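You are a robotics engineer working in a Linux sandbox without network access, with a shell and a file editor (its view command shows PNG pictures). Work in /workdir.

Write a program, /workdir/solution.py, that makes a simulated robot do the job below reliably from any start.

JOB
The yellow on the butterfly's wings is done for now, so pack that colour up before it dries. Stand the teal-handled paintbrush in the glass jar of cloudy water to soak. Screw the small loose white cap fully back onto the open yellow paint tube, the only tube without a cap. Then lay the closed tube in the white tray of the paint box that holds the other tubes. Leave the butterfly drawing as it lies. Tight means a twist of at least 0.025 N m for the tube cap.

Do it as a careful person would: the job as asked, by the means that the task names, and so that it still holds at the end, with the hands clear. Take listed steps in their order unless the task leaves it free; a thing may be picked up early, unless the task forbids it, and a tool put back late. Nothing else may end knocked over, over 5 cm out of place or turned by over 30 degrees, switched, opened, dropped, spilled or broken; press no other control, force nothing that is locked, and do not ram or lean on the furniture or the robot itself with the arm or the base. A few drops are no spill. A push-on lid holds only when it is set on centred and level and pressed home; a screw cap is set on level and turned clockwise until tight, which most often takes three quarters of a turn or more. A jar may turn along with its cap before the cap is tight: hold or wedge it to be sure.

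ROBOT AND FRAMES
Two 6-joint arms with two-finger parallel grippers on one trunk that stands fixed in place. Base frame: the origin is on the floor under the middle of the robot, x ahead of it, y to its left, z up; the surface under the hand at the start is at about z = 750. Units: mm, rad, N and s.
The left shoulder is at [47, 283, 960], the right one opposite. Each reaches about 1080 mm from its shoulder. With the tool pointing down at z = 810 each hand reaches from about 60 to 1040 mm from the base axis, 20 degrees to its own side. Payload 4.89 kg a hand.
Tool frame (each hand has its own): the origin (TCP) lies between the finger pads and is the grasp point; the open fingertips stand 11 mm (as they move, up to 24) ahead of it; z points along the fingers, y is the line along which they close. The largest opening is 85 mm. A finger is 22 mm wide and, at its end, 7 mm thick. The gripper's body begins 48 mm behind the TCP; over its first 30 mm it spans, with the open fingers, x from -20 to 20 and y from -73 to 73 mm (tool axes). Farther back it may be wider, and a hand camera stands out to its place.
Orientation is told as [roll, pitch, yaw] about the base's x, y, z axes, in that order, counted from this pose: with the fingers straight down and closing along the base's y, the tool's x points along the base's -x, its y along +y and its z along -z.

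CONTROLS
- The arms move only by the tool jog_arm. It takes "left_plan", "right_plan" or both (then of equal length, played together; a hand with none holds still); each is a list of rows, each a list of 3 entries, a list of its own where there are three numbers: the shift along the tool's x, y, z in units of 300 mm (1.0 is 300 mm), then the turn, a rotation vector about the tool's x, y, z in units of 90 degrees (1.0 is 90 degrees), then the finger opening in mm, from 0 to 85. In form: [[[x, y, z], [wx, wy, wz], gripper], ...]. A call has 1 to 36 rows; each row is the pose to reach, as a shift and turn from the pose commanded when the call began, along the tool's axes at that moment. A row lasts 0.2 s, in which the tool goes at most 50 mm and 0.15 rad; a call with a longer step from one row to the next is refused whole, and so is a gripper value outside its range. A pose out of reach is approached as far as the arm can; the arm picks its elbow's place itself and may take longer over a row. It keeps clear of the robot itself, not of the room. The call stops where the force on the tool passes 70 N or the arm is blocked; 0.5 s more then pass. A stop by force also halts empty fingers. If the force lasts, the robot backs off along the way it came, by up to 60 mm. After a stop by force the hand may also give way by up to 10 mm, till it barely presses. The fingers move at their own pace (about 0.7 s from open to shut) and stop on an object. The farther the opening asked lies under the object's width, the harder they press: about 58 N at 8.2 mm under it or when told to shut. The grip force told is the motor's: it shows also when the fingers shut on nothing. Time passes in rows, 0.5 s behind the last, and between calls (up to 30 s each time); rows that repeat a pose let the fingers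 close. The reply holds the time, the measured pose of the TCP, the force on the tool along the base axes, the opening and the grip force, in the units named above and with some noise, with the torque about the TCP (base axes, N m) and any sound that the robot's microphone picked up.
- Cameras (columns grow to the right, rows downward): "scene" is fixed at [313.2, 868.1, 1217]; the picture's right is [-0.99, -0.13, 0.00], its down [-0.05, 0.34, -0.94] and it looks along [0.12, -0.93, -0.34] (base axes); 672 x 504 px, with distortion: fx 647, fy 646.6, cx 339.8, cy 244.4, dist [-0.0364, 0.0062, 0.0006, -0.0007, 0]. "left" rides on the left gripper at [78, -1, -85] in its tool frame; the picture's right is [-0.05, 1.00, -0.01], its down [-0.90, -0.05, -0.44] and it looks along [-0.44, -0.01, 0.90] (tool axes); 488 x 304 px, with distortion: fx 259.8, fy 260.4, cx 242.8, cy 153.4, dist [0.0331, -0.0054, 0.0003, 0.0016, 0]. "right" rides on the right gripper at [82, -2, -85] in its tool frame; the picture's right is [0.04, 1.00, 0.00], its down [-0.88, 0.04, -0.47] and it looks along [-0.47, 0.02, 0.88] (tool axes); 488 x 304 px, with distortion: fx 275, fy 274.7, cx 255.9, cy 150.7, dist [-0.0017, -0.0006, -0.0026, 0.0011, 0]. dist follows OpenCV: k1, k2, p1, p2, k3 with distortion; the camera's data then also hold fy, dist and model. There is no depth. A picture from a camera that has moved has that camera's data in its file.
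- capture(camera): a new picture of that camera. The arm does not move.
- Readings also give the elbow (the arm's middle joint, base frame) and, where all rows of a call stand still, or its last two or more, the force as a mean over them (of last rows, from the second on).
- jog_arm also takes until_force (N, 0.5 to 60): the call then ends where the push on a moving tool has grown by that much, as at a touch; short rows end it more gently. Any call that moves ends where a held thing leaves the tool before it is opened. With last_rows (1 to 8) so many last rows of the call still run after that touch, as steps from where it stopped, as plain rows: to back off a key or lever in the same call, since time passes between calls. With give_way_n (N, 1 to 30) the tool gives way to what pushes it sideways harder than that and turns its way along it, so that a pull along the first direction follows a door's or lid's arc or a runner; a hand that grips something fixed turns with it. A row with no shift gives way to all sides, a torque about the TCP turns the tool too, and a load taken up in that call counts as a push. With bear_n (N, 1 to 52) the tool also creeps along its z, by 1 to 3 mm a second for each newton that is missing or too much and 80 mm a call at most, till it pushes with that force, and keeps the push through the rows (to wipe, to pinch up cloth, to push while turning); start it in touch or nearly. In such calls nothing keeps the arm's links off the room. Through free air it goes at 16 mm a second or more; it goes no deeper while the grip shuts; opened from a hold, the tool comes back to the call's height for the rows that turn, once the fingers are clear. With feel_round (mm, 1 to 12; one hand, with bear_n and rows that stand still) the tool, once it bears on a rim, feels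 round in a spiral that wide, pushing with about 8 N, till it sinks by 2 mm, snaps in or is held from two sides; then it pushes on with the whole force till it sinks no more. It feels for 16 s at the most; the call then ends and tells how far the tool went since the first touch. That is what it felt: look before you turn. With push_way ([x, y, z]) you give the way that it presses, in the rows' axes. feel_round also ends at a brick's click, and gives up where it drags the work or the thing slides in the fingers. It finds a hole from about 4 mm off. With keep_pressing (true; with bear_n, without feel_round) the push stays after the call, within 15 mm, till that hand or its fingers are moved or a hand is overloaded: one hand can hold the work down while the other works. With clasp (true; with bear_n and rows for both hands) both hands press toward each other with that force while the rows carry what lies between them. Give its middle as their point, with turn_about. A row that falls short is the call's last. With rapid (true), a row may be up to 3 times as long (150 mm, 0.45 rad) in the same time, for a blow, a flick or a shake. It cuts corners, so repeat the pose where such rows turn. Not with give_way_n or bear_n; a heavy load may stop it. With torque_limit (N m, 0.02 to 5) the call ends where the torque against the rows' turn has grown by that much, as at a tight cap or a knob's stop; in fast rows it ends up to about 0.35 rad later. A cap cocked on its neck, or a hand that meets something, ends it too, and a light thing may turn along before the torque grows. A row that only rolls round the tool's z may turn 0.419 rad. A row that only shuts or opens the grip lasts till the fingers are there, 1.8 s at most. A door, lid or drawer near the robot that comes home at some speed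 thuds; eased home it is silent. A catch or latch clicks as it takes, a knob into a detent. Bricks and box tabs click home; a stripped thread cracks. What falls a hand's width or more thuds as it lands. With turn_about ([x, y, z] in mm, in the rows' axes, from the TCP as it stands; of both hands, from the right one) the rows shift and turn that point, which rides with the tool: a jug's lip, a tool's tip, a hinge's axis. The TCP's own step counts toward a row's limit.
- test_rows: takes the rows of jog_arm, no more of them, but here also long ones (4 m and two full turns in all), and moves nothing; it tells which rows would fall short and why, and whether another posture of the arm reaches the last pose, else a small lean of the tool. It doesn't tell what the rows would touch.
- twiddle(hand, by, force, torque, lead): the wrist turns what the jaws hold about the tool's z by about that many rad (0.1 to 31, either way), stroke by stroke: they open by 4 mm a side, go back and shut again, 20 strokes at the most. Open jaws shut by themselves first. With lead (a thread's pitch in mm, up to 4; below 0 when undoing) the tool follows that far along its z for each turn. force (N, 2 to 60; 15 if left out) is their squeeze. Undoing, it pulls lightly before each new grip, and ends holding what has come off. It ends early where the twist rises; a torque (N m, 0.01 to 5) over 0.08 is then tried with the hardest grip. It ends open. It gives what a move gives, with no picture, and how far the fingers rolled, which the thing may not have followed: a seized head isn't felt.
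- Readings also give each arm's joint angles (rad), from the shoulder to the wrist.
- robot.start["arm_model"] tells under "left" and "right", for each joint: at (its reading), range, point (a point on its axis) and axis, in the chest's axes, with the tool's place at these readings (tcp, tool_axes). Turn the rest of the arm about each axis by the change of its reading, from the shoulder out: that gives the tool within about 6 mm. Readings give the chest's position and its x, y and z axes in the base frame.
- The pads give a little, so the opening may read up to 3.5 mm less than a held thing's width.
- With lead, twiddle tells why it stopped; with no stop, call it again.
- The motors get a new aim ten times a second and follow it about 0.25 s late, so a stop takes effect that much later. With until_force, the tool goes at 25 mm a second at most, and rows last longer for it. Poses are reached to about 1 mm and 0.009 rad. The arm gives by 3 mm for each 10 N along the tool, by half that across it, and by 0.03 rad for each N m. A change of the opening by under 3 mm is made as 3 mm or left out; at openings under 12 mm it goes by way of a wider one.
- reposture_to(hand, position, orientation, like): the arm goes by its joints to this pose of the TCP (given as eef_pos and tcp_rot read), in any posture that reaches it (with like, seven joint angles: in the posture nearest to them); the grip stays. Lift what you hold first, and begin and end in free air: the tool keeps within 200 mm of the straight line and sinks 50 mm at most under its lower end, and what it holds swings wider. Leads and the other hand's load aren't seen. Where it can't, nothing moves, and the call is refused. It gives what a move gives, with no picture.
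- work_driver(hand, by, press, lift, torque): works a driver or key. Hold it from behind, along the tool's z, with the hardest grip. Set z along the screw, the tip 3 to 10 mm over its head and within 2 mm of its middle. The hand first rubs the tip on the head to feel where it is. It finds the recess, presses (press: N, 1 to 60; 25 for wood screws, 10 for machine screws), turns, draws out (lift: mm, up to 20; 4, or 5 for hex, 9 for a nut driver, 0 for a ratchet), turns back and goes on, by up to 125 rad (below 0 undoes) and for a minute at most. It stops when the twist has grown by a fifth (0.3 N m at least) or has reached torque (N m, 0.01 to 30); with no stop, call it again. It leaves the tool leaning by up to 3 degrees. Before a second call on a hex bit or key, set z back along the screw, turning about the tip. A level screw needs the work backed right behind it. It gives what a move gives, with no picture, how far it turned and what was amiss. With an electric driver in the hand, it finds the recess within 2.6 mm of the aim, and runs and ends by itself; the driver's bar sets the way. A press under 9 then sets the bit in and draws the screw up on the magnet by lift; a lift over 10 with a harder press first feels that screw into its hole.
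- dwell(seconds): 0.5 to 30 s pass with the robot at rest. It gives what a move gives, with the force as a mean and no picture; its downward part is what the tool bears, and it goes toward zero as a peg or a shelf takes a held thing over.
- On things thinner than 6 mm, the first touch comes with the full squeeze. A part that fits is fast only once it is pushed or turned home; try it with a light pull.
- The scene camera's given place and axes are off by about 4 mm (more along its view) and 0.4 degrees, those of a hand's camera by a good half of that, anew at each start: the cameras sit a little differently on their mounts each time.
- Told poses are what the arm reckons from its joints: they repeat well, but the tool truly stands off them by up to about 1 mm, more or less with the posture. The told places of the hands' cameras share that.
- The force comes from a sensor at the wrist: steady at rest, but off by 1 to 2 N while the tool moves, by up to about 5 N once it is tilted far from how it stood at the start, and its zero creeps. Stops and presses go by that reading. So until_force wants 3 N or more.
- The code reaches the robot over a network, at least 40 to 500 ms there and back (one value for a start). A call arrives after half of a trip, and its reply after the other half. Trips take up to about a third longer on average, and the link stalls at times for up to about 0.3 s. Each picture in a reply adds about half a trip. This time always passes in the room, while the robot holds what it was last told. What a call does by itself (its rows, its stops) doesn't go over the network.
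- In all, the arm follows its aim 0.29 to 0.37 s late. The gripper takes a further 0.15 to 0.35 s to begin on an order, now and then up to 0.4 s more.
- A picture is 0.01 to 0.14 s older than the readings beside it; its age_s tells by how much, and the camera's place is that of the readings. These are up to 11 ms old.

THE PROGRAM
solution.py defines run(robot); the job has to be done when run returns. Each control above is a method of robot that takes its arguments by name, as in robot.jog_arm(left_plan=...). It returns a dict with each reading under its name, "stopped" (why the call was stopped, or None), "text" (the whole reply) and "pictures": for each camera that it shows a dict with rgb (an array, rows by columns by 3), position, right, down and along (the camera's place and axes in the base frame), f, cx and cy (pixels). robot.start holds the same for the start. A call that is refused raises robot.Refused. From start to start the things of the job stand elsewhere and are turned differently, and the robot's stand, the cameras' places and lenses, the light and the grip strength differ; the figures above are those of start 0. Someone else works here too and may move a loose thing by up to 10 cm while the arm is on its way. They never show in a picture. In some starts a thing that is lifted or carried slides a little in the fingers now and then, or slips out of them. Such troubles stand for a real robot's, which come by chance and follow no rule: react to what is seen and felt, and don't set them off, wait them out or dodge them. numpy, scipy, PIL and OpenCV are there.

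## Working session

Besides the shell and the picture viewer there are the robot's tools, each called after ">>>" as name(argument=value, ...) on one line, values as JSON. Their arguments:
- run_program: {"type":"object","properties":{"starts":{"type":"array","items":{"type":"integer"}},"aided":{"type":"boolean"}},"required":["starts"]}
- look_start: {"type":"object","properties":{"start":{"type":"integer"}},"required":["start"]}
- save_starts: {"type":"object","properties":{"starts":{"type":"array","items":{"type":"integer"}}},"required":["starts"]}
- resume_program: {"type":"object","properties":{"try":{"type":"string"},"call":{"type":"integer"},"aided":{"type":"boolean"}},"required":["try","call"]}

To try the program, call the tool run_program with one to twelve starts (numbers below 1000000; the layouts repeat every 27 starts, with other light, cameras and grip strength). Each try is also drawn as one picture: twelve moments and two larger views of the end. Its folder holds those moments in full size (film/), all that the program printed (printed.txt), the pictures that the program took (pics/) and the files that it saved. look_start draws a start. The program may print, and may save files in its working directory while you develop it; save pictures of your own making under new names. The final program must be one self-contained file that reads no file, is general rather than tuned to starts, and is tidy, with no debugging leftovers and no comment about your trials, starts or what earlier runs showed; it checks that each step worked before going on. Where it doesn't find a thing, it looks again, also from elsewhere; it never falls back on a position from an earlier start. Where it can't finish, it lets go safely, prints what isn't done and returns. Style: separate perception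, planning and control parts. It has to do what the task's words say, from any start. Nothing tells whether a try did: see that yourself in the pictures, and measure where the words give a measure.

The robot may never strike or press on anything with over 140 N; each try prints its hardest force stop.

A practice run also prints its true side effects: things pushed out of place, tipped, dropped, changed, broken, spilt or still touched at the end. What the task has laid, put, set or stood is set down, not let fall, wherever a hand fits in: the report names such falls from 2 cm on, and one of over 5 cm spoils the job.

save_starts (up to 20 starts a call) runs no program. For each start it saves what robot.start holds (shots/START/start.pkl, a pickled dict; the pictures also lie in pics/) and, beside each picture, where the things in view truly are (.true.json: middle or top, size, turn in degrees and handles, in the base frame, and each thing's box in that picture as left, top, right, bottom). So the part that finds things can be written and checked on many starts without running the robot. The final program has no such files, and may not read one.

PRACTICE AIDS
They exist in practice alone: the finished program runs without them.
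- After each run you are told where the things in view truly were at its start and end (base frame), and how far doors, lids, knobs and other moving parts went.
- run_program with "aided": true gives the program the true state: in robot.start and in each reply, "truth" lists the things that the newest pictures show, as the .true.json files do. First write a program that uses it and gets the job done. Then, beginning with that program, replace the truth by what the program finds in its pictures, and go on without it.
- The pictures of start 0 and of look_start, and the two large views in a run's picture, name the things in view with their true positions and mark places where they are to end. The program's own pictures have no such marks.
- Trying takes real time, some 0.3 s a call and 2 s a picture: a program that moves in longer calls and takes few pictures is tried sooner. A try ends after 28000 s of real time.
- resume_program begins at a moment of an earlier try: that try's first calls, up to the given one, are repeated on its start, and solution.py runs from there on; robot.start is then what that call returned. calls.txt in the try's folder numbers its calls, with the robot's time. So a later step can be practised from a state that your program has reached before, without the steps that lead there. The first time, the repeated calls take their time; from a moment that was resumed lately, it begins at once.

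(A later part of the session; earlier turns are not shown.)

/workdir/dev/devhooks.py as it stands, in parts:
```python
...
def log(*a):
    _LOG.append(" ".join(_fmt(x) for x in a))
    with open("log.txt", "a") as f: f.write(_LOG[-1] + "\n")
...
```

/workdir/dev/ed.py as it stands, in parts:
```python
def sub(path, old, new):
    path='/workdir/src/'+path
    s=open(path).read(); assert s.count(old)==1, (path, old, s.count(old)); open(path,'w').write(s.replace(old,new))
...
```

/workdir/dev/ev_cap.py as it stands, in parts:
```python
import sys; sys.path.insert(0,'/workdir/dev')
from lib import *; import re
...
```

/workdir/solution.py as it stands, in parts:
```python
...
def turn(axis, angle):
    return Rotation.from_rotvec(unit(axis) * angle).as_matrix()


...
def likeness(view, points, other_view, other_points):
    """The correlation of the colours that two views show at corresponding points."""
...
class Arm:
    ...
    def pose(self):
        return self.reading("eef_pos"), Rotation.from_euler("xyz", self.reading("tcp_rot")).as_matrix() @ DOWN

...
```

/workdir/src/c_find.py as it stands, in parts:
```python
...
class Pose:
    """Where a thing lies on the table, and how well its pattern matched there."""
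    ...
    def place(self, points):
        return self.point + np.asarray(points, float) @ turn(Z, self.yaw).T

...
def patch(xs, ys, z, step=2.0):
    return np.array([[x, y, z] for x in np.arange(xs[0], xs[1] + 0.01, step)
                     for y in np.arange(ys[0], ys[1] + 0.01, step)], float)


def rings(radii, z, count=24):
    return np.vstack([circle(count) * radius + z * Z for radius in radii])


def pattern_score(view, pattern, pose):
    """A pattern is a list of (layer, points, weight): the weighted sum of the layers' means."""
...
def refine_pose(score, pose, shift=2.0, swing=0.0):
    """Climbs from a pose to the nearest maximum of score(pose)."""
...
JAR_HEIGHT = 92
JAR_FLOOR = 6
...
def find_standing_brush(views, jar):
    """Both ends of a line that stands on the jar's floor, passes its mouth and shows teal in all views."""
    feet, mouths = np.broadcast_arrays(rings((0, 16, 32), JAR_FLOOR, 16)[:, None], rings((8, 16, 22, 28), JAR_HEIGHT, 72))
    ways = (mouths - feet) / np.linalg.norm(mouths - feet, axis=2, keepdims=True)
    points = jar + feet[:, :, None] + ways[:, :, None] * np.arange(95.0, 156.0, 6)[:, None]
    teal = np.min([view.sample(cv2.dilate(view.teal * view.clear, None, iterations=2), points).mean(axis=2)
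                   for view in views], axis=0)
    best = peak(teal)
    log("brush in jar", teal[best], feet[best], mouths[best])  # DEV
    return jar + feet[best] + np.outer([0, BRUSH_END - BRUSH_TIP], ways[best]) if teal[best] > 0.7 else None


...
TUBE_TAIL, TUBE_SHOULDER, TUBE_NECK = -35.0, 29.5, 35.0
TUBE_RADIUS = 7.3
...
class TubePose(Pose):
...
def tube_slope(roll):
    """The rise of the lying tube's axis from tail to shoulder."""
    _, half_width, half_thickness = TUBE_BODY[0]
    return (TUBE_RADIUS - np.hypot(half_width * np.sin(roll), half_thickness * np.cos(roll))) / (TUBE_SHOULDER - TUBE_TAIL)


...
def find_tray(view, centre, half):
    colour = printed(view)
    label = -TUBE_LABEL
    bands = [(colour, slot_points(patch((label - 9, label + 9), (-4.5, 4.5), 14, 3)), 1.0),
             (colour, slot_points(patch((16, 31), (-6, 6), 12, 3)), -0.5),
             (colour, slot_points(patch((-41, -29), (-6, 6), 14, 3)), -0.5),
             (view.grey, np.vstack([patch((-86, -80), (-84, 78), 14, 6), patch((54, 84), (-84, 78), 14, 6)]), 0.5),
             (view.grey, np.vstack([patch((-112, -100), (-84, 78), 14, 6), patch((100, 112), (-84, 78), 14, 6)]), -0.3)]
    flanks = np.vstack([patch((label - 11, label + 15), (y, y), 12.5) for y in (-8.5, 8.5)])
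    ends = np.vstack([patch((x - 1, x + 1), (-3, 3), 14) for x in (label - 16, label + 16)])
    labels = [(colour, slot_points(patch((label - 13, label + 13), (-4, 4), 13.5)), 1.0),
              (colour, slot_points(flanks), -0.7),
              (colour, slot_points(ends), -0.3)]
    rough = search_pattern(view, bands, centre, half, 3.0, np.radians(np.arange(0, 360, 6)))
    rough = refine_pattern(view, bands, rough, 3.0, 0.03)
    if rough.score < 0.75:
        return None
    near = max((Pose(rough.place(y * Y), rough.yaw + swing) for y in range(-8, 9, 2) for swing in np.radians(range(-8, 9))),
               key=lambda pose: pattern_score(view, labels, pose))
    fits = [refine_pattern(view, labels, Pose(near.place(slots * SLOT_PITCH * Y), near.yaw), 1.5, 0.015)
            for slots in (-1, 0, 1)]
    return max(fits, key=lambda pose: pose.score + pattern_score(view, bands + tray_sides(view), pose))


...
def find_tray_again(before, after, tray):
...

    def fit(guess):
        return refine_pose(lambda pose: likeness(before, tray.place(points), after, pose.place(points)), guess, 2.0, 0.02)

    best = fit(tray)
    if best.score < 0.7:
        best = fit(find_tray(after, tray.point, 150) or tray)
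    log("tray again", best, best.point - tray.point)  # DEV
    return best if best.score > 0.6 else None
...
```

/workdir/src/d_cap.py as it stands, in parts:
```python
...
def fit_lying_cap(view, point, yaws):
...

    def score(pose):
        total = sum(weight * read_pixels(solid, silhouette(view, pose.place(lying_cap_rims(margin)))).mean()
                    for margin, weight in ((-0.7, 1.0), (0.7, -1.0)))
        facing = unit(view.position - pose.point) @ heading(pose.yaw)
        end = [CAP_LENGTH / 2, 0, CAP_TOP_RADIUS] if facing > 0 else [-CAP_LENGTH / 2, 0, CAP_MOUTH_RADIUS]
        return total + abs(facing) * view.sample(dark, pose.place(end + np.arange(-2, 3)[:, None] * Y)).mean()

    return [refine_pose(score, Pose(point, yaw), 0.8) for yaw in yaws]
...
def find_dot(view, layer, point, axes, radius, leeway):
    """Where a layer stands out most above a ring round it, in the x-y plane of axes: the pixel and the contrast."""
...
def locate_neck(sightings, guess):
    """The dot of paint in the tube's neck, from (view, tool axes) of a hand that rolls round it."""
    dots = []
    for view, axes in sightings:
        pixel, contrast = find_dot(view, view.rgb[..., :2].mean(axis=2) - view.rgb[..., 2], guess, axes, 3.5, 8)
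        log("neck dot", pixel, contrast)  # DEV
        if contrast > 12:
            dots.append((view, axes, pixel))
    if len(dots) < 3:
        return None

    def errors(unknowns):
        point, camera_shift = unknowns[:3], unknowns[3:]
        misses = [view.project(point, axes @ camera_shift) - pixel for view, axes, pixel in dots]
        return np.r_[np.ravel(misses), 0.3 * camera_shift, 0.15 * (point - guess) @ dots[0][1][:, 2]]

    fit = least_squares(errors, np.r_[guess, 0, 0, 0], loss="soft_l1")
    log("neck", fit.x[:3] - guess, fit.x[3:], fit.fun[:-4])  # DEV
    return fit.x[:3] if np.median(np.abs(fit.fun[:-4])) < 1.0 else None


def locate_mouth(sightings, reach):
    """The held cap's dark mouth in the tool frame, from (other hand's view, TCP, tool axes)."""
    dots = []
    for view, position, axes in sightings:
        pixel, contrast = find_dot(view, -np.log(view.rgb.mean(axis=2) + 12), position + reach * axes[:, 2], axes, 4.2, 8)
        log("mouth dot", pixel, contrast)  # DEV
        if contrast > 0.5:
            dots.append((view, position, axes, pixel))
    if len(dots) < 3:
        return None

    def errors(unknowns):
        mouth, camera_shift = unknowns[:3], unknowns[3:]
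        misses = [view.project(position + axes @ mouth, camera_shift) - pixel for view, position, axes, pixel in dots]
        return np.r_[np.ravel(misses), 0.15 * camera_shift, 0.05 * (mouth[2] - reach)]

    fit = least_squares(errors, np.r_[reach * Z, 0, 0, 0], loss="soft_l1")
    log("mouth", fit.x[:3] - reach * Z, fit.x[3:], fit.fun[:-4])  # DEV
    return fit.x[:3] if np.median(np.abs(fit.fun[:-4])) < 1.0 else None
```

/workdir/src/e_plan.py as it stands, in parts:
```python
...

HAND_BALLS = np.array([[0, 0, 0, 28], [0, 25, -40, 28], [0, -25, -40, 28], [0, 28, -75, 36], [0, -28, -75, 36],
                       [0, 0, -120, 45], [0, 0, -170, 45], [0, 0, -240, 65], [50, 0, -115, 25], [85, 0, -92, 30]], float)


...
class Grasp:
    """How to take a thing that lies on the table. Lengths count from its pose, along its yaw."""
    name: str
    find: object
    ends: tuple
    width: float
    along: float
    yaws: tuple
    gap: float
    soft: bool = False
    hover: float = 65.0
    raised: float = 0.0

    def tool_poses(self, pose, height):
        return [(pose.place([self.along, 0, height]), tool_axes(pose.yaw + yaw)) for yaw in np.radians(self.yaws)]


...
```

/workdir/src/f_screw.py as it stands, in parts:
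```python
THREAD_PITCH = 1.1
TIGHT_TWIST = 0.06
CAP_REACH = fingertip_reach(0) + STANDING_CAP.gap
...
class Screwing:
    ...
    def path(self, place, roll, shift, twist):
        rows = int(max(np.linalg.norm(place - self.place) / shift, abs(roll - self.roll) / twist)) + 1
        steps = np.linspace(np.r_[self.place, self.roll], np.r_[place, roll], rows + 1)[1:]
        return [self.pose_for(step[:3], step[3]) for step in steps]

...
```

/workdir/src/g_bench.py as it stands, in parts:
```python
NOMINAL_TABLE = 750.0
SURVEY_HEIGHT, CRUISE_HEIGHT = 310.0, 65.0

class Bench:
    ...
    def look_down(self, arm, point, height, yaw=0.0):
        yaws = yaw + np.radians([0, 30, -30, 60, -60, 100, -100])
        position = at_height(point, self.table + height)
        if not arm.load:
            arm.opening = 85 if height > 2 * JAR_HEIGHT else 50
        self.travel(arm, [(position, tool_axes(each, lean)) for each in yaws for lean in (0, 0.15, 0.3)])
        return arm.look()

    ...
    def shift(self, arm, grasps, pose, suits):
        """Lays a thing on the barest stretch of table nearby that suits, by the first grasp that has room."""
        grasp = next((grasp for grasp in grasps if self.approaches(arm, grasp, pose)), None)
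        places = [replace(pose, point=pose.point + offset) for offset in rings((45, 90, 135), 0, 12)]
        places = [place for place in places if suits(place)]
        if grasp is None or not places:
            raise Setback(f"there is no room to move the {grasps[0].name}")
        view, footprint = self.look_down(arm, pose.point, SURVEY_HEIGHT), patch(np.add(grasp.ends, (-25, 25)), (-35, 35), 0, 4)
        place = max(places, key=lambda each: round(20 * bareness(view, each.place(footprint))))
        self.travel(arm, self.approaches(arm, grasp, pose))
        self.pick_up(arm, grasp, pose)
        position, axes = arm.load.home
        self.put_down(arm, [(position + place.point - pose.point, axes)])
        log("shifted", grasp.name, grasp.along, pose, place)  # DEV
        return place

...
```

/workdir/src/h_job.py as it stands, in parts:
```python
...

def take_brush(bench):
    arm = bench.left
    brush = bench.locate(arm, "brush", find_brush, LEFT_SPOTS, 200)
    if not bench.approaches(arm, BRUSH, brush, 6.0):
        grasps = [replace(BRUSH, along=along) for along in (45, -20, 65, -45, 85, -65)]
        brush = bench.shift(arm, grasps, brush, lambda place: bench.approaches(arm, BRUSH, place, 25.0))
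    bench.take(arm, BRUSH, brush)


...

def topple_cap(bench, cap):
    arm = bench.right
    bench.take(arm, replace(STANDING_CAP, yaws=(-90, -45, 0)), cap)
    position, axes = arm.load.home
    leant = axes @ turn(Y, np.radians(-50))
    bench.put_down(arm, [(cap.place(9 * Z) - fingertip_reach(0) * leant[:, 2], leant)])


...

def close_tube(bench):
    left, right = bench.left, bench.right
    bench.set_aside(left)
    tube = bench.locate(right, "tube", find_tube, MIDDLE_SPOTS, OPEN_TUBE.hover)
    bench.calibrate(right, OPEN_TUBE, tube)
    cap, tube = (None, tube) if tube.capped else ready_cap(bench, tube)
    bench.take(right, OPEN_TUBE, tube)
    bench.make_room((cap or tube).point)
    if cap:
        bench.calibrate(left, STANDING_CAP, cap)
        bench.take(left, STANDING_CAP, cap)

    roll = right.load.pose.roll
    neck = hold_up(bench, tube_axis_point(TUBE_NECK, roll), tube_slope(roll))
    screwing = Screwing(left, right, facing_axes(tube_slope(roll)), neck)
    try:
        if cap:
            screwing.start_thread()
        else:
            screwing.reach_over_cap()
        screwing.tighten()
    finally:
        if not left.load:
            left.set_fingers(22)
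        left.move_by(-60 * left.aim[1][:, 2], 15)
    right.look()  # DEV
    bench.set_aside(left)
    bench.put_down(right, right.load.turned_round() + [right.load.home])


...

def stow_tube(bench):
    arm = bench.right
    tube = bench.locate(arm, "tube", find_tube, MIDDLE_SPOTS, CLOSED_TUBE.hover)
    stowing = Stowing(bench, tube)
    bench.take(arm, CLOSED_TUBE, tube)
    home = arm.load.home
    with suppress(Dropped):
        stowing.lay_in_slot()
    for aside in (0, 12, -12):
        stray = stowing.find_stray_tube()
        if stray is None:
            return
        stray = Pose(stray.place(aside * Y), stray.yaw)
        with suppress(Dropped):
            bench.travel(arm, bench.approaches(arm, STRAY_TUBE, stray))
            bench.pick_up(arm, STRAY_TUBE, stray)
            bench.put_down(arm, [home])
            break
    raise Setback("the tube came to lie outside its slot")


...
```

```bash
cd /workdir && cat > /tmp/e.py <<'EOF'
import sys; sys.path.insert(0,'/workdir/dev')
from ed import *
sub('c_find.py','''    feet, mouths = np.broadcast_arrays(rings((0, 16, 32), JAR_FLOOR, 16)[:, None], rings((8, 16, 22, 28), JAR_HEIGHT, 72))
''','''    feet, mouths = np.broadcast_arrays(rings((0, 16, 32), JAR_FLOOR, 16)[:, None],
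                                       rings((8, 16, 22, 28), JAR_HEIGHT, 72))
''')
sub('c_find.py','''    return (TUBE_RADIUS - np.hypot(half_width * np.sin(roll), half_thickness * np.cos(roll))) / (TUBE_SHOULDER - TUBE_TAIL)
''','''    tail_height = np.hypot(half_width * np.sin(roll), half_thickness * np.cos(roll))
    return (TUBE_RADIUS - tail_height) / (TUBE_SHOULDER - TUBE_TAIL)
''')
sub('c_find.py','''    near = max((Pose(rough.place(y * Y), rough.yaw + swing) for y in range(-8, 9, 2) for swing in np.radians(range(-8, 9))),
               key=lambda pose: pattern_score(view, labels, pose))
''','''    nearby = product(range(-8, 9, 2), np.radians(range(-8, 9)))
    near = max((Pose(rough.place(aside * Y), rough.yaw + swing) for aside, swing in nearby),
               key=lambda pose: pattern_score(view, labels, pose))
''')
sub('c_find.py','''    def fit(guess):
        return refine_pose(lambda pose: likeness(before, tray.place(points), after, pose.place(points)), guess, 2.0, 0.02)

    best = fit(tray)
    if best.score < 0.7:
        best = fit(find_tray(after, tray.point, 150) or tray)
''','''    def score(pose):
        return likeness(before, tray.place(points), after, pose.place(points))

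    best = refine_pose(score, tray, 2.0, 0.02)
    if best.score < 0.7:
        best = refine_pose(score, find_tray(after, tray.point, 150) or tray, 2.0, 0.02)
''')
sub('d_cap.py','''        pixel, contrast = find_dot(view, -np.log(view.rgb.mean(axis=2) + 12), position + reach * axes[:, 2], axes, 4.2, 8)
''','''        darkness = -np.log(view.rgb.mean(axis=2) + 12)
        pixel, contrast = find_dot(view, darkness, position + reach * axes[:, 2], axes, 4.2, 8)
''')
sub('d_cap.py','''        pixel, contrast = find_dot(view, view.rgb[..., :2].mean(axis=2) - view.rgb[..., 2], guess, axes, 3.5, 8)
''','''        yellowness = view.rgb[..., :2].mean(axis=2) - view.rgb[..., 2]
        pixel, contrast = find_dot(view, yellowness, guess, axes, 3.5, 8)
''')
sub('e_plan.py','''HAND_BALLS = np.array([[0, 0, 0, 28], [0, 25, -40, 28], [0, -25, -40, 28], [0, 28, -75, 36], [0, -28, -75, 36],
                       [0, 0, -120, 45], [0, 0, -170, 45], [0, 0, -240, 65], [50, 0, -115, 25], [85, 0, -92, 30]], float)
''','''# Fingers, wrist and camera in the tool frame.
HAND_BALLS = np.array([[0, 0, 0, 28], [0, 25, -40, 28], [0, -25, -40, 28], [0, 28, -75, 36], [0, -28, -75, 36],
                       [0, 0, -120, 45], [0, 0, -170, 45], [0, 0, -240, 65],
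                       [50, 0, -115, 25], [85, 0, -92, 30]], float)
''')
sub('g_bench.py','''        view, footprint = self.look_down(arm, pose.point, SURVEY_HEIGHT), patch(np.add(grasp.ends, (-25, 25)), (-35, 35), 0, 4)
''','''        view = self.look_down(arm, pose.point, SURVEY_HEIGHT)
        footprint = patch(np.add(grasp.ends, (-25, 25)), (-35, 35), 0, 4)
''')
sub('h_job.py','''    position, axes = arm.load.home
    leant = axes @ turn(Y, np.radians(-50))
''','''    leant = arm.aim[1] @ turn(Y, np.radians(-50))
''')
sub('h_job.py','''def topple_cap(bench, cap):
''','''def topple_cap(bench, cap):
    """Lays a cap that stands on its top on its side."""
''')
sub('h_job.py','''def take_brush(bench):
''','''def take_brush(bench):
    """Picks up the brush by its handle; if it lies too near the jar for that, it is first laid further off."""
''')
sub('h_job.py','''def close_tube(bench):
''','''def close_tube(bench):
    """The right hand holds the tube up, the left screws the cap on, and the tube goes back on the table."""
''')
sub('h_job.py','''def stow_tube(bench):
''','''def stow_tube(bench):
    """Lays the tube in the empty slot. A tube that ends anywhere else is fetched back for another try."""
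''')
sub('f_screw.py','''THREAD_PITCH = 1.1
''','''# ---- Screwing ----

THREAD_PITCH = 1.1
''')
sub('g_bench.py','''NOMINAL_TABLE = 750.0
''','''# ---- Looking, picking and placing ----

NOMINAL_TABLE = 750.0
''')
sub('e_plan.py','''    """How to take a thing that lies on the table. Lengths count from its pose, along its yaw."""
''','''    """How to take a thing that lies on the table.

    Its ends and the place of the grip (along) count from its pose, and the hand's yaws (degrees, the wanted
    one first) from its yaw. The fingertips stay a gap above the ground, which may be raised above the table.
    """
''')
EOF
python3 /tmp/e.py; dev/build.sh final; awk 'length>120{print FILENAME":"FNR": "length}' solution.py; grep -n "#" solution.py | grep -v "# ====" ; dev/build.sh
```

```text
1700 solution.py
17:# Geometry
67:# Perception
285:# ---- Brush: its pose is the middle of the teal handle, with yaw toward the blunt end ----
323:# ---- Jar ----
328:# The lip, the thread and the shoulder as (radius, height).
372:# ---- Tube: its pose is its middle, with yaw toward the neck ----
377:# Cross-sections as (place along the axis, half width, half thickness).
445:# ---- Tray: its pose is the middle of its two rows of tubes, with yaw toward their tails ----
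537:# ---- Cap: its pose is its middle; when it lies on its side, yaw is toward its closed top ----
695:# Planning
775:# Fingers, wrist and camera in the tool frame.
880:# Control
1048:# ---- Screwing ----
1224:# ---- Looking, picking and placing ----
1417:# The job
1427:# ---- The brush goes into the jar ----
1501:# ---- The cap goes onto the tube ----
1606:# ---- The tube goes into the tray ----
1782 solution.py
```

>>> run_program(starts=[28,30,35,36,37,38,39,40,41,43])

```text
start 28: the program ran to its end; ended at 483 s after 246 calls; force stops 0; side effects: none; picture: runs/031_start28/film.png
truly, at the start (base frame, mm): teal paintbrush middle [497.0, 276.0, 745.0], turned -172.0 degrees; water jar middle [378.0, 449.0, 788.0], turned 40.0 degrees; lemon yellow paint tube middle [464.0, 20.0, 746.0], turned -85.0 degrees; moulded tube tray middle [896.0, -243.0, 749.0], turned -85.0 degrees; butterfly drawing middle [798.0, -20.0, 742.0], its own corners [[641.0, 73.0, 743.0], [658.0, -136.0, 743.0], [954.0, -112.0, 743.0], [937.0, 97.0, 743.0]], 100% lying open; colour test sheet middle [648.0, 368.0, 742.0], its own corners [[531.0, 420.0, 743.0], [560.0, 275.0, 743.0], [766.0, 316.0, 743.0], [737.0, 461.0, 743.0]], 100% lying open; paint-stained palette middle [706.0, -268.0, 750.0], turned -119.0 degrees; eraser middle [656.0, 251.0, 747.0], turned -71.0 degrees; tube cap middle [816.0, -212.0, 751.0], turned 95.0 degrees; tube cap middle [815.0, -195.0, 751.0], turned 95.0 degrees; tube cap middle [492.0, -73.0, 748.0], turned -48.0 degrees; tube cap middle [818.0, -229.0, 751.0], turned 95.0 degrees; tube cap middle [815.0, -178.0, 751.0], turned 95.0 degrees; tube cap middle [819.0, -246.0, 751.0], turned 95.0 degrees; sketching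 pencil middle [699.0, 182.0, 745.0], turned -90.0 degrees; tube cap middle [822.0, -263.0, 751.0], turned 95.0 degrees
truly, at the end (base frame, mm): teal paintbrush middle [369.0, 471.0, 830.0], turned 155.0 degrees; water jar middle [378.0, 449.0, 788.0], turned 40.0 degrees; lemon yellow paint tube middle [933.0, -167.0, 751.0], turned 98.0 degrees; moulded tube tray middle [896.0, -243.0, 749.0], turned -85.0 degrees; butterfly drawing middle [798.0, -20.0, 742.0], its own corners [[641.0, 73.0, 743.0], [658.0, -136.0, 743.0], [954.0, -112.0, 743.0], [937.0, 97.0, 743.0]], 100% lying open; colour test sheet middle [648.0, 368.0, 742.0], its own corners [[531.0, 420.0, 743.0], [560.0, 275.0, 743.0], [766.0, 316.0, 743.0], [737.0, 461.0, 743.0]], 100% lying open; eraser middle [656.0, 251.0, 747.0], turned -71.0 degrees; ruler middle [595.0, 595.0, 743.0], turned -2.0 degrees; mixing dish middle [713.0, -439.0, 752.0], turned -36.0 degrees; paint-stained palette middle [706.0, -268.0, 750.0], turned -119.0 degrees; sketching pencil middle [699.0, 182.0, 745.0], turned -90.0 degrees

start 30: the program ran to its end; ended at 574 s after 258 calls; force stops 0; side effects: none; picture: runs/031_start30/film.png
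truly, at the start (base frame, mm): teal paintbrush middle [507.0, 317.0, 759.0], turned 5.0 degrees; water jar middle [411.0, 272.0, 801.0], turned -175.0 degrees; lemon yellow paint tube middle [481.0, 63.0, 760.0], turned -87.0 degrees; moulded tube tray middle [909.0, -207.0, 763.0], turned -86.0 degrees; butterfly drawing middle [814.0, 18.0, 756.0], its own corners [[659.0, 113.0, 757.0], [673.0, -97.0, 757.0], [969.0, -77.0, 757.0], [955.0, 133.0, 757.0]], 100% lying open; colour test sheet middle [670.0, 408.0, 756.0], its own corners [[554.0, 462.0, 757.0], [580.0, 316.0, 757.0], [787.0, 354.0, 757.0], [760.0, 499.0, 757.0]], 100% lying open; tube cap middle [498.0, -47.0, 762.0], turned -47.0 degrees; eraser middle [667.0, 275.0, 761.0], turned -72.0 degrees; ruler middle [630.0, 617.0, 757.0], turned 6.0 degrees; paint-stained palette middle [707.0, -231.0, 764.0], turned -79.0 degrees; sketching pencil middle [718.0, 221.0, 759.0], turned -91.0 degrees; stone paperweight middle [873.0, 576.0, 768.0], turned -72.0 degrees
truly, at the end (base frame, mm): teal paintbrush middle [405.0, 293.0, 843.0], turned 14.0 degrees; water jar middle [412.0, 272.0, 801.0], turned -175.0 degrees; lemon yellow paint tube middle [947.0, -132.0, 765.0], turned 95.0 degrees; moulded tube tray middle [909.0, -207.0, 763.0], turned -86.0 degrees; butterfly drawing middle [814.0, 18.0, 756.0], its own corners [[659.0, 113.0, 757.0], [673.0, -97.0, 757.0], [969.0, -77.0, 757.0], [955.0, 133.0, 757.0]], 100% lying open; colour test sheet middle [670.0, 408.0, 756.0], its own corners [[554.0, 462.0, 757.0], [580.0, 316.0, 757.0], [787.0, 354.0, 757.0], [760.0, 499.0, 757.0]], 100% lying open; eraser middle [667.0, 275.0, 761.0], turned -72.0 degrees; mixing dish middle [726.0, -419.0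, 766.0], turned -84.0 degrees; paint-stained palette middle [707.0, -231.0, 764.0], turned -79.0 degrees; ruler middle [630.0, 617.0, 757.0], turned 6.0 degrees; sketching pencil middle [718.0, 221.0, 759.0], turned -91.0 degrees; cotton rag middle [718.0, -555.0, 761.0], its own corners [[632.0, -519.0, 756.0], [641.0, -622.0, 776.0], [781.0, -554.0, 770.0], [792.0, -481.0, 757.0]], 53% lying open

start 35: the program ran to its end; ended at 791 s after 415 calls; force stops 1, the hardest at 97 N; side effects: none; picture: runs/031_start35/film.png
truly, at the start (base frame, mm): teal paintbrush middle [491.0, 246.0, 757.0], turned 2.0 degrees; water jar middle [359.0, 227.0, 800.0], turned 98.0 degrees; lemon yellow paint tube middle [446.0, -4.0, 759.0], turned -89.0 degrees; moulded tube tray middle [856.0, -304.0, 761.0], turned -90.0 degrees; butterfly drawing middle [776.0, -73.0, 754.0], its own corners [[627.0, 32.0, 755.0], [628.0, -178.0, 755.0], [925.0, -177.0, 755.0], [924.0, 33.0, 755.0]], 100% lying open; paint-stained palette middle [653.0, -317.0, 762.0], turned -114.0 degrees; tube cap middle [779.0, -266.0, 763.0], turned 90.0 degrees; eraser middle [632.0, 210.0, 759.0], turned -113.0 degrees; tube cap middle [779.0, -249.0, 763.0], turned 90.0 degrees; tube cap middle [780.0, -283.0, 763.0], turned 90.0 degrees; tube cap middle [779.0, -301.0, 763.0], turned 90.0 degrees; tube cap middle [780.0, -232.0, 763.0], turned 90.0 degrees; tube cap middle [780.0, -318.0, 763.0], turned 90.0 degrees; tube cap middle [780.0, -335.0, 763.0], turned 90.0 degrees; tube cap middle [779.0, -352.0, 763.0], turned 90.0 degrees; orange paint tube middle [816.0, -300.0, 763.0], turned 90.0 degrees
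truly, at the end (base frame, mm): teal paintbrush middle [348.0, 248.0, 842.0], turned 53.0 degrees; water jar middle [359.0, 227.0, 800.0], turned 98.0 degrees; lemon yellow paint tube middle [900.0, -232.0, 764.0], turned -90.0 degrees; moulded tube tray middle [856.0, -304.0, 761.0], turned -90.0 degrees; butterfly drawing middle [776.0, -73.0, 754.0], its own corners [[627.0, 32.0, 755.0], [628.0, -178.0, 755.0], [925.0, -177.0, 755.0], [924.0, 33.0, 755.0]], 100% lying open; paint-stained palette middle [653.0, -317.0, 762.0], turned -114.0 degrees; colour test sheet middle [658.0, 325.0, 754.0], its own corners [[545.0, 387.0, 755.0], [562.0, 240.0, 755.0], [771.0, 264.0, 755.0], [753.0, 411.0, 755.0]], 100% lying open; eraser middle [632.0, 210.0, 759.0], turned -113.0 degrees; mixing dish middle [666.0, -515.0, 764.0], turned -114.0 degrees; ruler middle [652.0, 553.0, 755.0], turned 3.0 degrees; cotton rag middle [642.0, -638.0, 759.0], its own corners [[560.0, -597.0, 755.0], [562.0, -701.0, 774.0], [706.0, -642.0, 768.0], [721.0, -569.0, 755.0]], 53% lying open; tube cap middle [780.0, -369.0, 763.0], turned 90.0 degrees; tube cap middle [779.0, -352.0, 763.0], turned 90.0 degrees; tube cap middle [780.0, -335.0, 763.0], turned 90.0 degrees
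Setback: the tube was coming loose in the fingers.

start 36: the program ran to its end; ended at 634 s after 330 calls; force stops 0; side effects: none; picture: runs/031_start36/film.png
truly, at the start (base frame, mm): teal paintbrush middle [518.0, 241.0, 744.0], turned -1.0 degrees; water jar middle [406.0, 258.0, 787.0], turned -24.0 degrees; lemon yellow paint tube middle [464.0, -8.0, 745.0], turned -92.0 degrees; moulded tube tray middle [858.0, -325.0, 748.0], turned -93.0 degrees; butterfly drawing middle [789.0, -91.0, 741.0], its own corners [[646.0, 21.0, 742.0], [636.0, -189.0, 742.0], [933.0, -202.0, 742.0], [942.0, 8.0, 742.0]], 100% lying open; paint-stained palette middle [656.0, -323.0, 749.0], turned -147.0 degrees; tube cap middle [784.0, -267.0, 750.0], turned 87.0 degrees; tube cap middle [783.0, -284.0, 750.0], turned 87.0 degrees; eraser middle [592.0, 166.0, 746.0], turned -29.0 degrees; tube cap middle [786.0, -250.0, 750.0], turned 87.0 degrees; tube cap middle [783.0, -301.0, 750.0], turned 87.0 degrees; tube cap middle [782.0, -318.0, 750.0], turned 87.0 degrees; tube cap middle [782.0, -335.0, 750.0], turned 87.0 degrees; tube cap middle [780.0, -352.0, 750.0], turned 87.0 degrees; tube cap middle [779.0, -370.0, 750.0], turned 87.0 degrees; orange paint tube middle [818.0, -320.0, 750.0], turned 87.0 degrees
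truly, at the end (base frame, mm): teal paintbrush middle [399.0, 280.0, 828.0], turned 19.0 degrees; water jar middle [406.0, 258.0, 787.0], turned -24.0 degrees; lemon yellow paint tube middle [904.0, -255.0, 751.0], turned 88.0 degrees; moulded tube tray middle [858.0, -325.0, 748.0], turned -93.0 degrees; butterfly drawing middle [789.0, -91.0, 741.0], its own corners [[646.0, 21.0, 742.0], [636.0, -189.0, 742.0], [933.0, -202.0, 742.0], [942.0, 8.0, 742.0]], 100% lying open; paint-stained palette middle [656.0, -323.0, 749.0], turned -147.0 degrees; colour test sheet middle [690.0, 313.0, 741.0], its own corners [[580.0, 379.0, 742.0], [590.0, 232.0, 742.0], [800.0, 246.0, 742.0], [790.0, 394.0, 742.0]], 100% lying open; eraser middle [592.0, 166.0, 746.0], turned -29.0 degrees; ruler middle [689.0, 472.0, 742.0], turned 3.0 degrees; mixing dish middle [729.0, -505.0, 751.0], turned -47.0 degrees; cotton rag middle [629.0, -649.0, 746.0], its own corners [[548.0, -604.0, 741.0], [545.0, -708.0, 761.0], [692.0, -656.0, 755.0], [711.0, -584.0, 742.0]], 53% lying open; tube cap middle [779.0, -387.0, 750.0], turned 87.0 degrees; tube cap middle [779.0, -370.0, 750.0], turned 87.0 degrees; tube cap middle [780.0, -352.0, 750.0], turned 87.0 degrees

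start 37: the program ran to its end; ended at 494 s after 256 calls; force stops 0; side effects: none; picture: runs/031_start37/film.png
truly, at the start (base frame, mm): teal paintbrush middle [505.0, 286.0, 756.0], turned -174.0 degrees; water jar middle [382.0, 350.0, 799.0], turned 48.0 degrees; lemon yellow paint tube middle [463.0, 31.0, 757.0], turned -89.0 degrees; moulded tube tray middle [883.0, -249.0, 760.0], turned -88.0 degrees; butterfly drawing middle [794.0, -21.0, 753.0], its own corners [[641.0, 77.0, 754.0], [650.0, -133.0, 754.0], [947.0, -120.0, 754.0], [938.0, 90.0, 754.0]], 100% lying open; eraser middle [582.0, 243.0, 758.0], turned -49.0 degrees; colour test sheet middle [660.0, 372.0, 753.0], its own corners [[545.0, 429.0, 754.0], [568.0, 283.0, 754.0], [775.0, 315.0, 754.0], [753.0, 461.0, 754.0]], 100% lying open; tube cap middle [467.0, -62.0, 759.0], turned -122.0 degrees; sketching pencil middle [703.0, 184.0, 756.0], turned -92.0 degrees; ruler middle [624.0, 558.0, 754.0], turned 19.0 degrees; paint-stained palette middle [686.0, -271.0, 761.0], turned -45.0 degrees
truly, at the end (base frame, mm): teal paintbrush middle [376.0, 372.0, 841.0], turned 166.0 degrees; water jar middle [382.0, 350.0, 799.0], turned 48.0 degrees; lemon yellow paint tube middle [920.0, -175.0, 763.0], turned 95.0 degrees; moulded tube tray middle [883.0, -249.0, 760.0], turned -88.0 degrees; butterfly drawing middle [794.0, -21.0, 753.0], its own corners [[641.0, 77.0, 754.0], [650.0, -133.0, 754.0], [947.0, -120.0, 754.0], [938.0, 90.0, 754.0]], 100% lying open; eraser middle [582.0, 243.0, 758.0], turned -49.0 degrees; colour test sheet middle [660.0, 372.0, 753.0], its own corners [[545.0, 429.0, 754.0], [568.0, 283.0, 754.0], [775.0, 315.0, 754.0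], [753.0, 461.0, 754.0]], 100% lying open; ruler middle [624.0, 558.0, 754.0], turned 19.0 degrees; paint-stained palette middle [686.0, -271.0, 761.0], turned -45.0 degrees; mixing dish middle [752.0, -462.0, 763.0], turned -95.0 degrees; cotton rag middle [683.0, -592.0, 758.0], its own corners [[598.0, -554.0, 753.0], [604.0, -657.0, 773.0], [746.0, -593.0, 767.0], [759.0, -520.0, 754.0]], 53% lying open; sketching pencil middle [703.0, 184.0, 756.0], turned -92.0 degrees

start 38: the program ran to its end; ended at 428 s after 242 calls; force stops 0; side effects: none; picture: runs/031_start38/film.png
truly, at the start (base frame, mm): teal paintbrush middle [507.0, 304.0, 747.0], turned 5.0 degrees; water jar middle [377.0, 304.0, 790.0], turned 21.0 degrees; lemon yellow paint tube middle [476.0, 50.0, 748.0], turned -88.0 degrees; moulded tube tray middle [901.0, -226.0, 751.0], turned -87.0 degrees; butterfly drawing middle [809.0, 1.0, 744.0], its own corners [[655.0, 98.0, 745.0], [666.0, -112.0, 745.0], [963.0, -96.0, 745.0], [952.0, 114.0, 745.0]], 100% lying open; tube cap middle [505.0, -41.0, 750.0], turned -139.0 degrees; paint-stained palette middle [713.0, -243.0, 752.0], turned -145.0 degrees; colour test sheet middle [671.0, 393.0, 744.0], its own corners [[555.0, 448.0, 745.0], [579.0, 302.0, 745.0], [787.0, 337.0, 745.0], [762.0, 483.0, 745.0]], 100% lying open; tube cap middle [822.0, -158.0, 753.0], turned 93.0 degrees; tube cap middle [821.0, -175.0, 753.0], turned 93.0 degrees; eraser middle [571.0, 246.0, 749.0], turned -19.0 degrees; tube cap middle [822.0, -192.0, 753.0], turned 93.0 degrees; tube cap middle [824.0, -209.0, 753.0], turned 93.0 degrees; tube cap middle [824.0, -226.0, 753.0], turned 93.0 degrees; tube cap middle [826.0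, -243.0, 753.0], turned 93.0 degrees; crimson lake paint tube middle [858.0, -156.0, 753.0], turned 93.0 degrees
truly, at the end (base frame, mm): teal paintbrush middle [369.0, 325.0, 832.0], turned 26.0 degrees; water jar middle [377.0, 304.0, 790.0], turned 21.0 degrees; lemon yellow paint tube middle [941.0, -150.0, 753.0], turned 93.0 degrees; moulded tube tray middle [901.0, -226.0, 751.0], turned -87.0 degrees; butterfly drawing middle [809.0, 1.0, 744.0], its own corners [[655.0, 98.0, 745.0], [666.0, -112.0, 745.0], [963.0, -96.0, 745.0], [952.0, 114.0, 745.0]], 100% lying open; eraser middle [571.0, 246.0, 749.0], turned -19.0 degrees; colour test sheet middle [671.0, 393.0, 744.0], its own corners [[555.0, 448.0, 745.0], [579.0, 302.0, 745.0], [787.0, 337.0, 745.0], [762.0, 483.0, 745.0]], 100% lying open; mixing dish middle [692.0, -410.0, 754.0], turned -44.0 degrees; paint-stained palette middle [713.0, -243.0, 752.0], turned -145.0 degrees; cotton rag middle [705.0, -570.0, 749.0], its own corners [[620.0, -533.0, 744.0], [627.0, -637.0, 764.0], [768.0, -571.0, 758.0], [780.0, -497.0, 745.0]], 53% lying open; sketching pencil middle [716.0, 206.0, 747.0], turned -91.0 degrees

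start 39: the program ran to its end; ended at 459 s after 239 calls; force stops 0; side effects: none; picture: runs/031_start39/film.png
truly, at the start (base frame, mm): teal paintbrush middle [542.0, 236.0, 763.0], turned 0.0 degrees; water jar middle [400.0, 233.0, 806.0], turned 31.0 degrees; lemon yellow paint tube middle [491.0, -13.0, 764.0], turned -91.0 degrees; moulded tube tray middle [891.0, -325.0, 767.0], turned -92.0 degrees; butterfly drawing middle [818.0, -91.0, 760.0], its own corners [[673.0, 18.0, 761.0], [667.0, -191.0, 761.0], [964.0, -200.0, 761.0], [970.0, 9.0, 761.0]], 100% lying open; tube cap middle [506.0, -117.0, 766.0], turned -89.0 degrees; paint-stained palette middle [695.0, -322.0, 768.0], turned -89.0 degrees
truly, at the end (base frame, mm): teal paintbrush middle [393.0, 254.0, 848.0], turned 18.0 degrees; water jar middle [400.0, 233.0, 806.0], turned 31.0 degrees; lemon yellow paint tube middle [936.0, -254.0, 769.0], turned 89.0 degrees; moulded tube tray middle [891.0, -325.0, 767.0], turned -92.0 degrees; butterfly drawing middle [818.0, -91.0, 760.0], its own corners [[673.0, 18.0, 761.0], [667.0, -191.0, 761.0], [964.0, -200.0, 761.0], [970.0, 9.0, 761.0]], 100% lying open; paint-stained palette middle [695.0, -322.0, 768.0], turned -89.0 degrees; colour test sheet middle [713.0, 311.0, 760.0], its own corners [[603.0, 376.0, 761.0], [615.0, 228.0, 761.0], [824.0, 246.0, 761.0], [812.0, 393.0, 761.0]], 100% lying open; mixing dish middle [741.0, -506.0, 770.0], turned -47.0 degrees; ruler middle [735.0, 503.0, 761.0], turned 19.0 degrees; eraser middle [703.0, 182.0, 765.0], turned -63.0 degrees

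start 40: the program ran to its end; ended at 676 s after 323 calls; force stops 0; side effects: none; picture: runs/031_start40/film.png
truly, at the start (base frame, mm): teal paintbrush middle [545.0, 155.0, 758.0], turned -4.0 degrees; water jar middle [551.0, 387.0, 801.0], turned 64.0 degrees; lemon yellow paint tube middle [471.0, -90.0, 759.0], turned -98.0 degrees; moulded tube tray middle [843.0, -433.0, 762.0], turned -97.0 degrees; butterfly drawing middle [790.0, -194.0, 755.0], its own corners [[654.0, -73.0, 756.0], [631.0, -281.0, 756.0], [926.0, -315.0, 756.0], [949.0, -106.0, 756.0]], 100% lying open; tube cap middle [776.0, -352.0, 764.0], turned 83.0 degrees; tube cap middle [773.0, -369.0, 764.0], turned 83.0 degrees; tube cap middle [771.0, -386.0, 764.0], turned 83.0 degrees; crimson lake paint tube middle [812.0, -357.0, 764.0], turned 83.0 degrees; eraser middle [593.0, 98.0, 760.0], turned -48.0 degrees; paint-stained palette middle [644.0, -422.0, 763.0], turned -80.0 degrees; tube cap middle [770.0, -403.0, 764.0], turned 83.0 degrees; scarlet lake paint tube middle [809.0, -373.0, 764.0], turned 83.0 degrees; burnt sienna paint tube middle [807.0, -390.0, 764.0], turned 83.0 degrees; tube cap middle [767.0, -420.0, 764.0], turned 84.0 degrees; vermilion paint tube middle [806.0, -407.0, 764.0], turned 83.0 degrees
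truly, at the end (base frame, mm): teal paintbrush middle [551.0, 410.0, 842.0], turned 48.0 degrees; water jar middle [551.0, 387.0, 801.0], turned 64.0 degrees; lemon yellow paint tube middle [893.0, -365.0, 764.0], turned 84.0 degrees; moulded tube tray middle [843.0, -433.0, 762.0], turned -97.0 degrees; butterfly drawing middle [790.0, -194.0, 755.0], its own corners [[654.0, -73.0, 756.0], [631.0, -281.0, 756.0], [926.0, -315.0, 756.0], [949.0, -106.0, 756.0]], 100% lying open; paint-stained palette middle [644.0, -422.0, 763.0], turned -80.0 degrees; mixing dish middle [615.0, -621.0, 765.0], turned -100.0 degrees; eraser middle [593.0, 98.0, 760.0], turned -48.0 degrees; tube cap middle [767.0, -420.0, 764.0], turned 84.0 degrees; tube cap middle [770.0, -403.0, 764.0], turned 83.0 degrees; tube cap middle [771.0, -386.0, 764.0], turned 83.0 degrees; tube cap middle [766.0, -437.0, 764.0], turned 83.0 degrees; colour test sheet middle [719.0, 216.0, 755.0], its own corners [[614.0, 289.0, 756.0], [614.0, 142.0, 756.0], [824.0, 142.0, 756.0], [824.0, 290.0, 756.0]], 100% lying open; tube cap middle [763.0, -454.0, 764.0], turned 83.0 degrees; tube cap middle [773.0, -369.0, 764.0], turned 83.0 degrees; tube cap middle [761.0, -471.0, 764.0], turned 83.0 degrees

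start 41: the program ran to its end; ended at 551 s after 257 calls; force stops 0; side effects: none; picture: runs/031_start41/film.png
truly, at the start (base frame, mm): teal paintbrush middle [487.0, 229.0, 751.0], turned -3.0 degrees; water jar middle [330.0, 427.0, 793.0], turned 2.0 degrees; lemon yellow paint tube middle [424.0, -19.0, 752.0], turned -95.0 degrees; moulded tube tray middle [812.0, -346.0, 754.0], turned -94.0 degrees; butterfly drawing middle [749.0, -110.0, 748.0], its own corners [[608.0, 6.0, 748.0], [593.0, -204.0, 748.0], [889.0, -225.0, 748.0], [905.0, -16.0, 748.0]], 100% lying open; tube cap middle [422.0, -119.0, 753.0], turned -97.0 degrees; paint-stained palette middle [621.0, -342.0, 756.0], turned -114.0 degrees; tube cap middle [741.0, -269.0, 757.0], turned 86.0 degrees; tube cap middle [739.0, -286.0, 757.0], turned 86.0 degrees; eraser middle [553.0, 167.0, 753.0], turned -98.0 degrees; tube cap middle [737.0, -303.0, 757.0], turned 86.0 degrees; tube cap middle [737.0, -320.0, 757.0], turned 86.0 degrees; tube cap middle [735.0, -337.0, 757.0], turned 86.0 degrees; crimson lake paint tube middle [778.0, -272.0, 757.0], turned 86.0 degrees; tube cap middle [735.0, -354.0, 757.0], turned 86.0 degrees; scarlet lake paint tube middle [775.0, -289.0, 757.0], turned 86.0 degrees
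truly, at the end (base frame, mm): teal paintbrush middle [324.0, 449.0, 835.0], turned 26.0 degrees; water jar middle [330.0, 427.0, 793.0], turned 2.0 degrees; lemon yellow paint tube middle [860.0, -277.0, 757.0], turned 85.0 degrees; moulded tube tray middle [812.0, -346.0, 754.0], turned -94.0 degrees; butterfly drawing middle [749.0, -110.0, 748.0], its own corners [[608.0, 6.0, 748.0], [593.0, -204.0, 748.0], [889.0, -225.0, 748.0], [905.0, -16.0, 748.0]], 100% lying open; paint-stained palette middle [621.0, -342.0, 756.0], turned -114.0 degrees; mixing dish middle [591.0, -512.0, 758.0], turned -66.0 degrees; colour test sheet middle [661.0, 296.0, 748.0], its own corners [[553.0, 366.0, 748.0], [559.0, 218.0, 748.0], [769.0, 227.0, 748.0], [763.0, 374.0, 748.0]], 100% lying open; eraser middle [553.0, 167.0, 753.0], turned -98.0 degrees; tube cap middle [731.0, -388.0, 757.0], turned 86.0 degrees; tube cap middle [731.0, -405.0, 757.0], turned 86.0 degrees; tube cap middle [733.0, -371.0, 757.0], turned 86.0 degrees; tube cap middle [735.0, -354.0, 757.0], turned 86.0 degrees; tube cap middle [735.0, -337.0, 757.0], turned 86.0 degrees; ruler middle [683.0, 531.0, 749.0], turned 2.0 degrees; tube cap middle [737.0, -320.0, 757.0], turned 86.0 degrees

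start 43: the program ran to its end; ended at 478 s after 242 calls; force stops 0; side effects: none; picture: runs/031_start43/film.png
truly, at the start (base frame, mm): teal paintbrush middle [540.0, 199.0, 752.0], turned -7.0 degrees; water jar middle [377.0, 222.0, 794.0], turned 119.0 degrees; lemon yellow paint tube middle [462.0, -44.0, 753.0], turned -98.0 degrees; moulded tube tray middle [824.0, -397.0, 755.0], turned -98.0 degrees; butterfly drawing middle [778.0, -157.0, 749.0], its own corners [[645.0, -32.0, 749.0], [616.0, -240.0, 749.0], [910.0, -282.0, 749.0], [939.0, -74.0, 749.0]], 100% lying open; eraser middle [625.0, 142.0, 754.0], turned -120.0 degrees; tube cap middle [466.0, -153.0, 754.0], turned -45.0 degrees; colour test sheet middle [718.0, 254.0, 749.0], its own corners [[615.0, 331.0, 749.0], [611.0, 183.0, 749.0], [821.0, 177.0, 749.0], [825.0, 325.0, 749.0]], 100% lying open; paint-stained palette middle [627.0, -391.0, 757.0], turned -60.0 degrees; sketching pencil middle [726.0, 62.0, 752.0], turned -103.0 degrees; ruler middle [749.0, 442.0, 750.0], turned 10.0 degrees; tube cap middle [759.0, -315.0, 758.0], turned 82.0 degrees; tube cap middle [755.0, -332.0, 758.0], turned 82.0 degrees
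truly, at the end (base frame, mm): teal paintbrush middle [371.0, 244.0, 836.0], turned 16.0 degrees; water jar middle [377.0, 222.0, 794.0], turned 119.0 degrees; lemon yellow paint tube middle [878.0, -332.0, 757.0], turned 82.0 degrees; moulded tube tray middle [824.0, -397.0, 755.0], turned -98.0 degrees; butterfly drawing middle [778.0, -157.0, 749.0], its own corners [[645.0, -32.0, 749.0], [616.0, -240.0, 749.0], [910.0, -282.0, 749.0], [939.0, -74.0, 749.0]], 100% lying open; paint-stained palette middle [627.0, -391.0, 757.0], turned -60.0 degrees; mixing dish middle [670.0, -560.0, 759.0], turned -113.0 degrees; tube cap middle [741.0, -433.0, 757.0], turned 82.0 degrees; tube cap middle [743.0, -417.0, 757.0], turned 82.0 degrees; tube cap middle [739.0, -451.0, 757.0], turned 82.0 degrees; tube cap middle [747.0, -400.0, 757.0], turned 82.0 degrees; tube cap middle [748.0, -383.0, 757.0], turned 82.0 degrees; tube cap middle [751.0, -366.0, 757.0], turned 82.0 degrees; eraser middle [625.0, 142.0, 754.0], turned -120.0 degrees; tube cap middle [753.0, -349.0, 757.0], turned 82.0 degrees; colour test sheet middle [718.0, 254.0, 749.0], its own corners [[615.0, 331.0, 749.0], [611.0, 183.0, 749.0], [821.0, 177.0, 749.0], [825.0, 325.0, 749.0]], 100% lying open
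```

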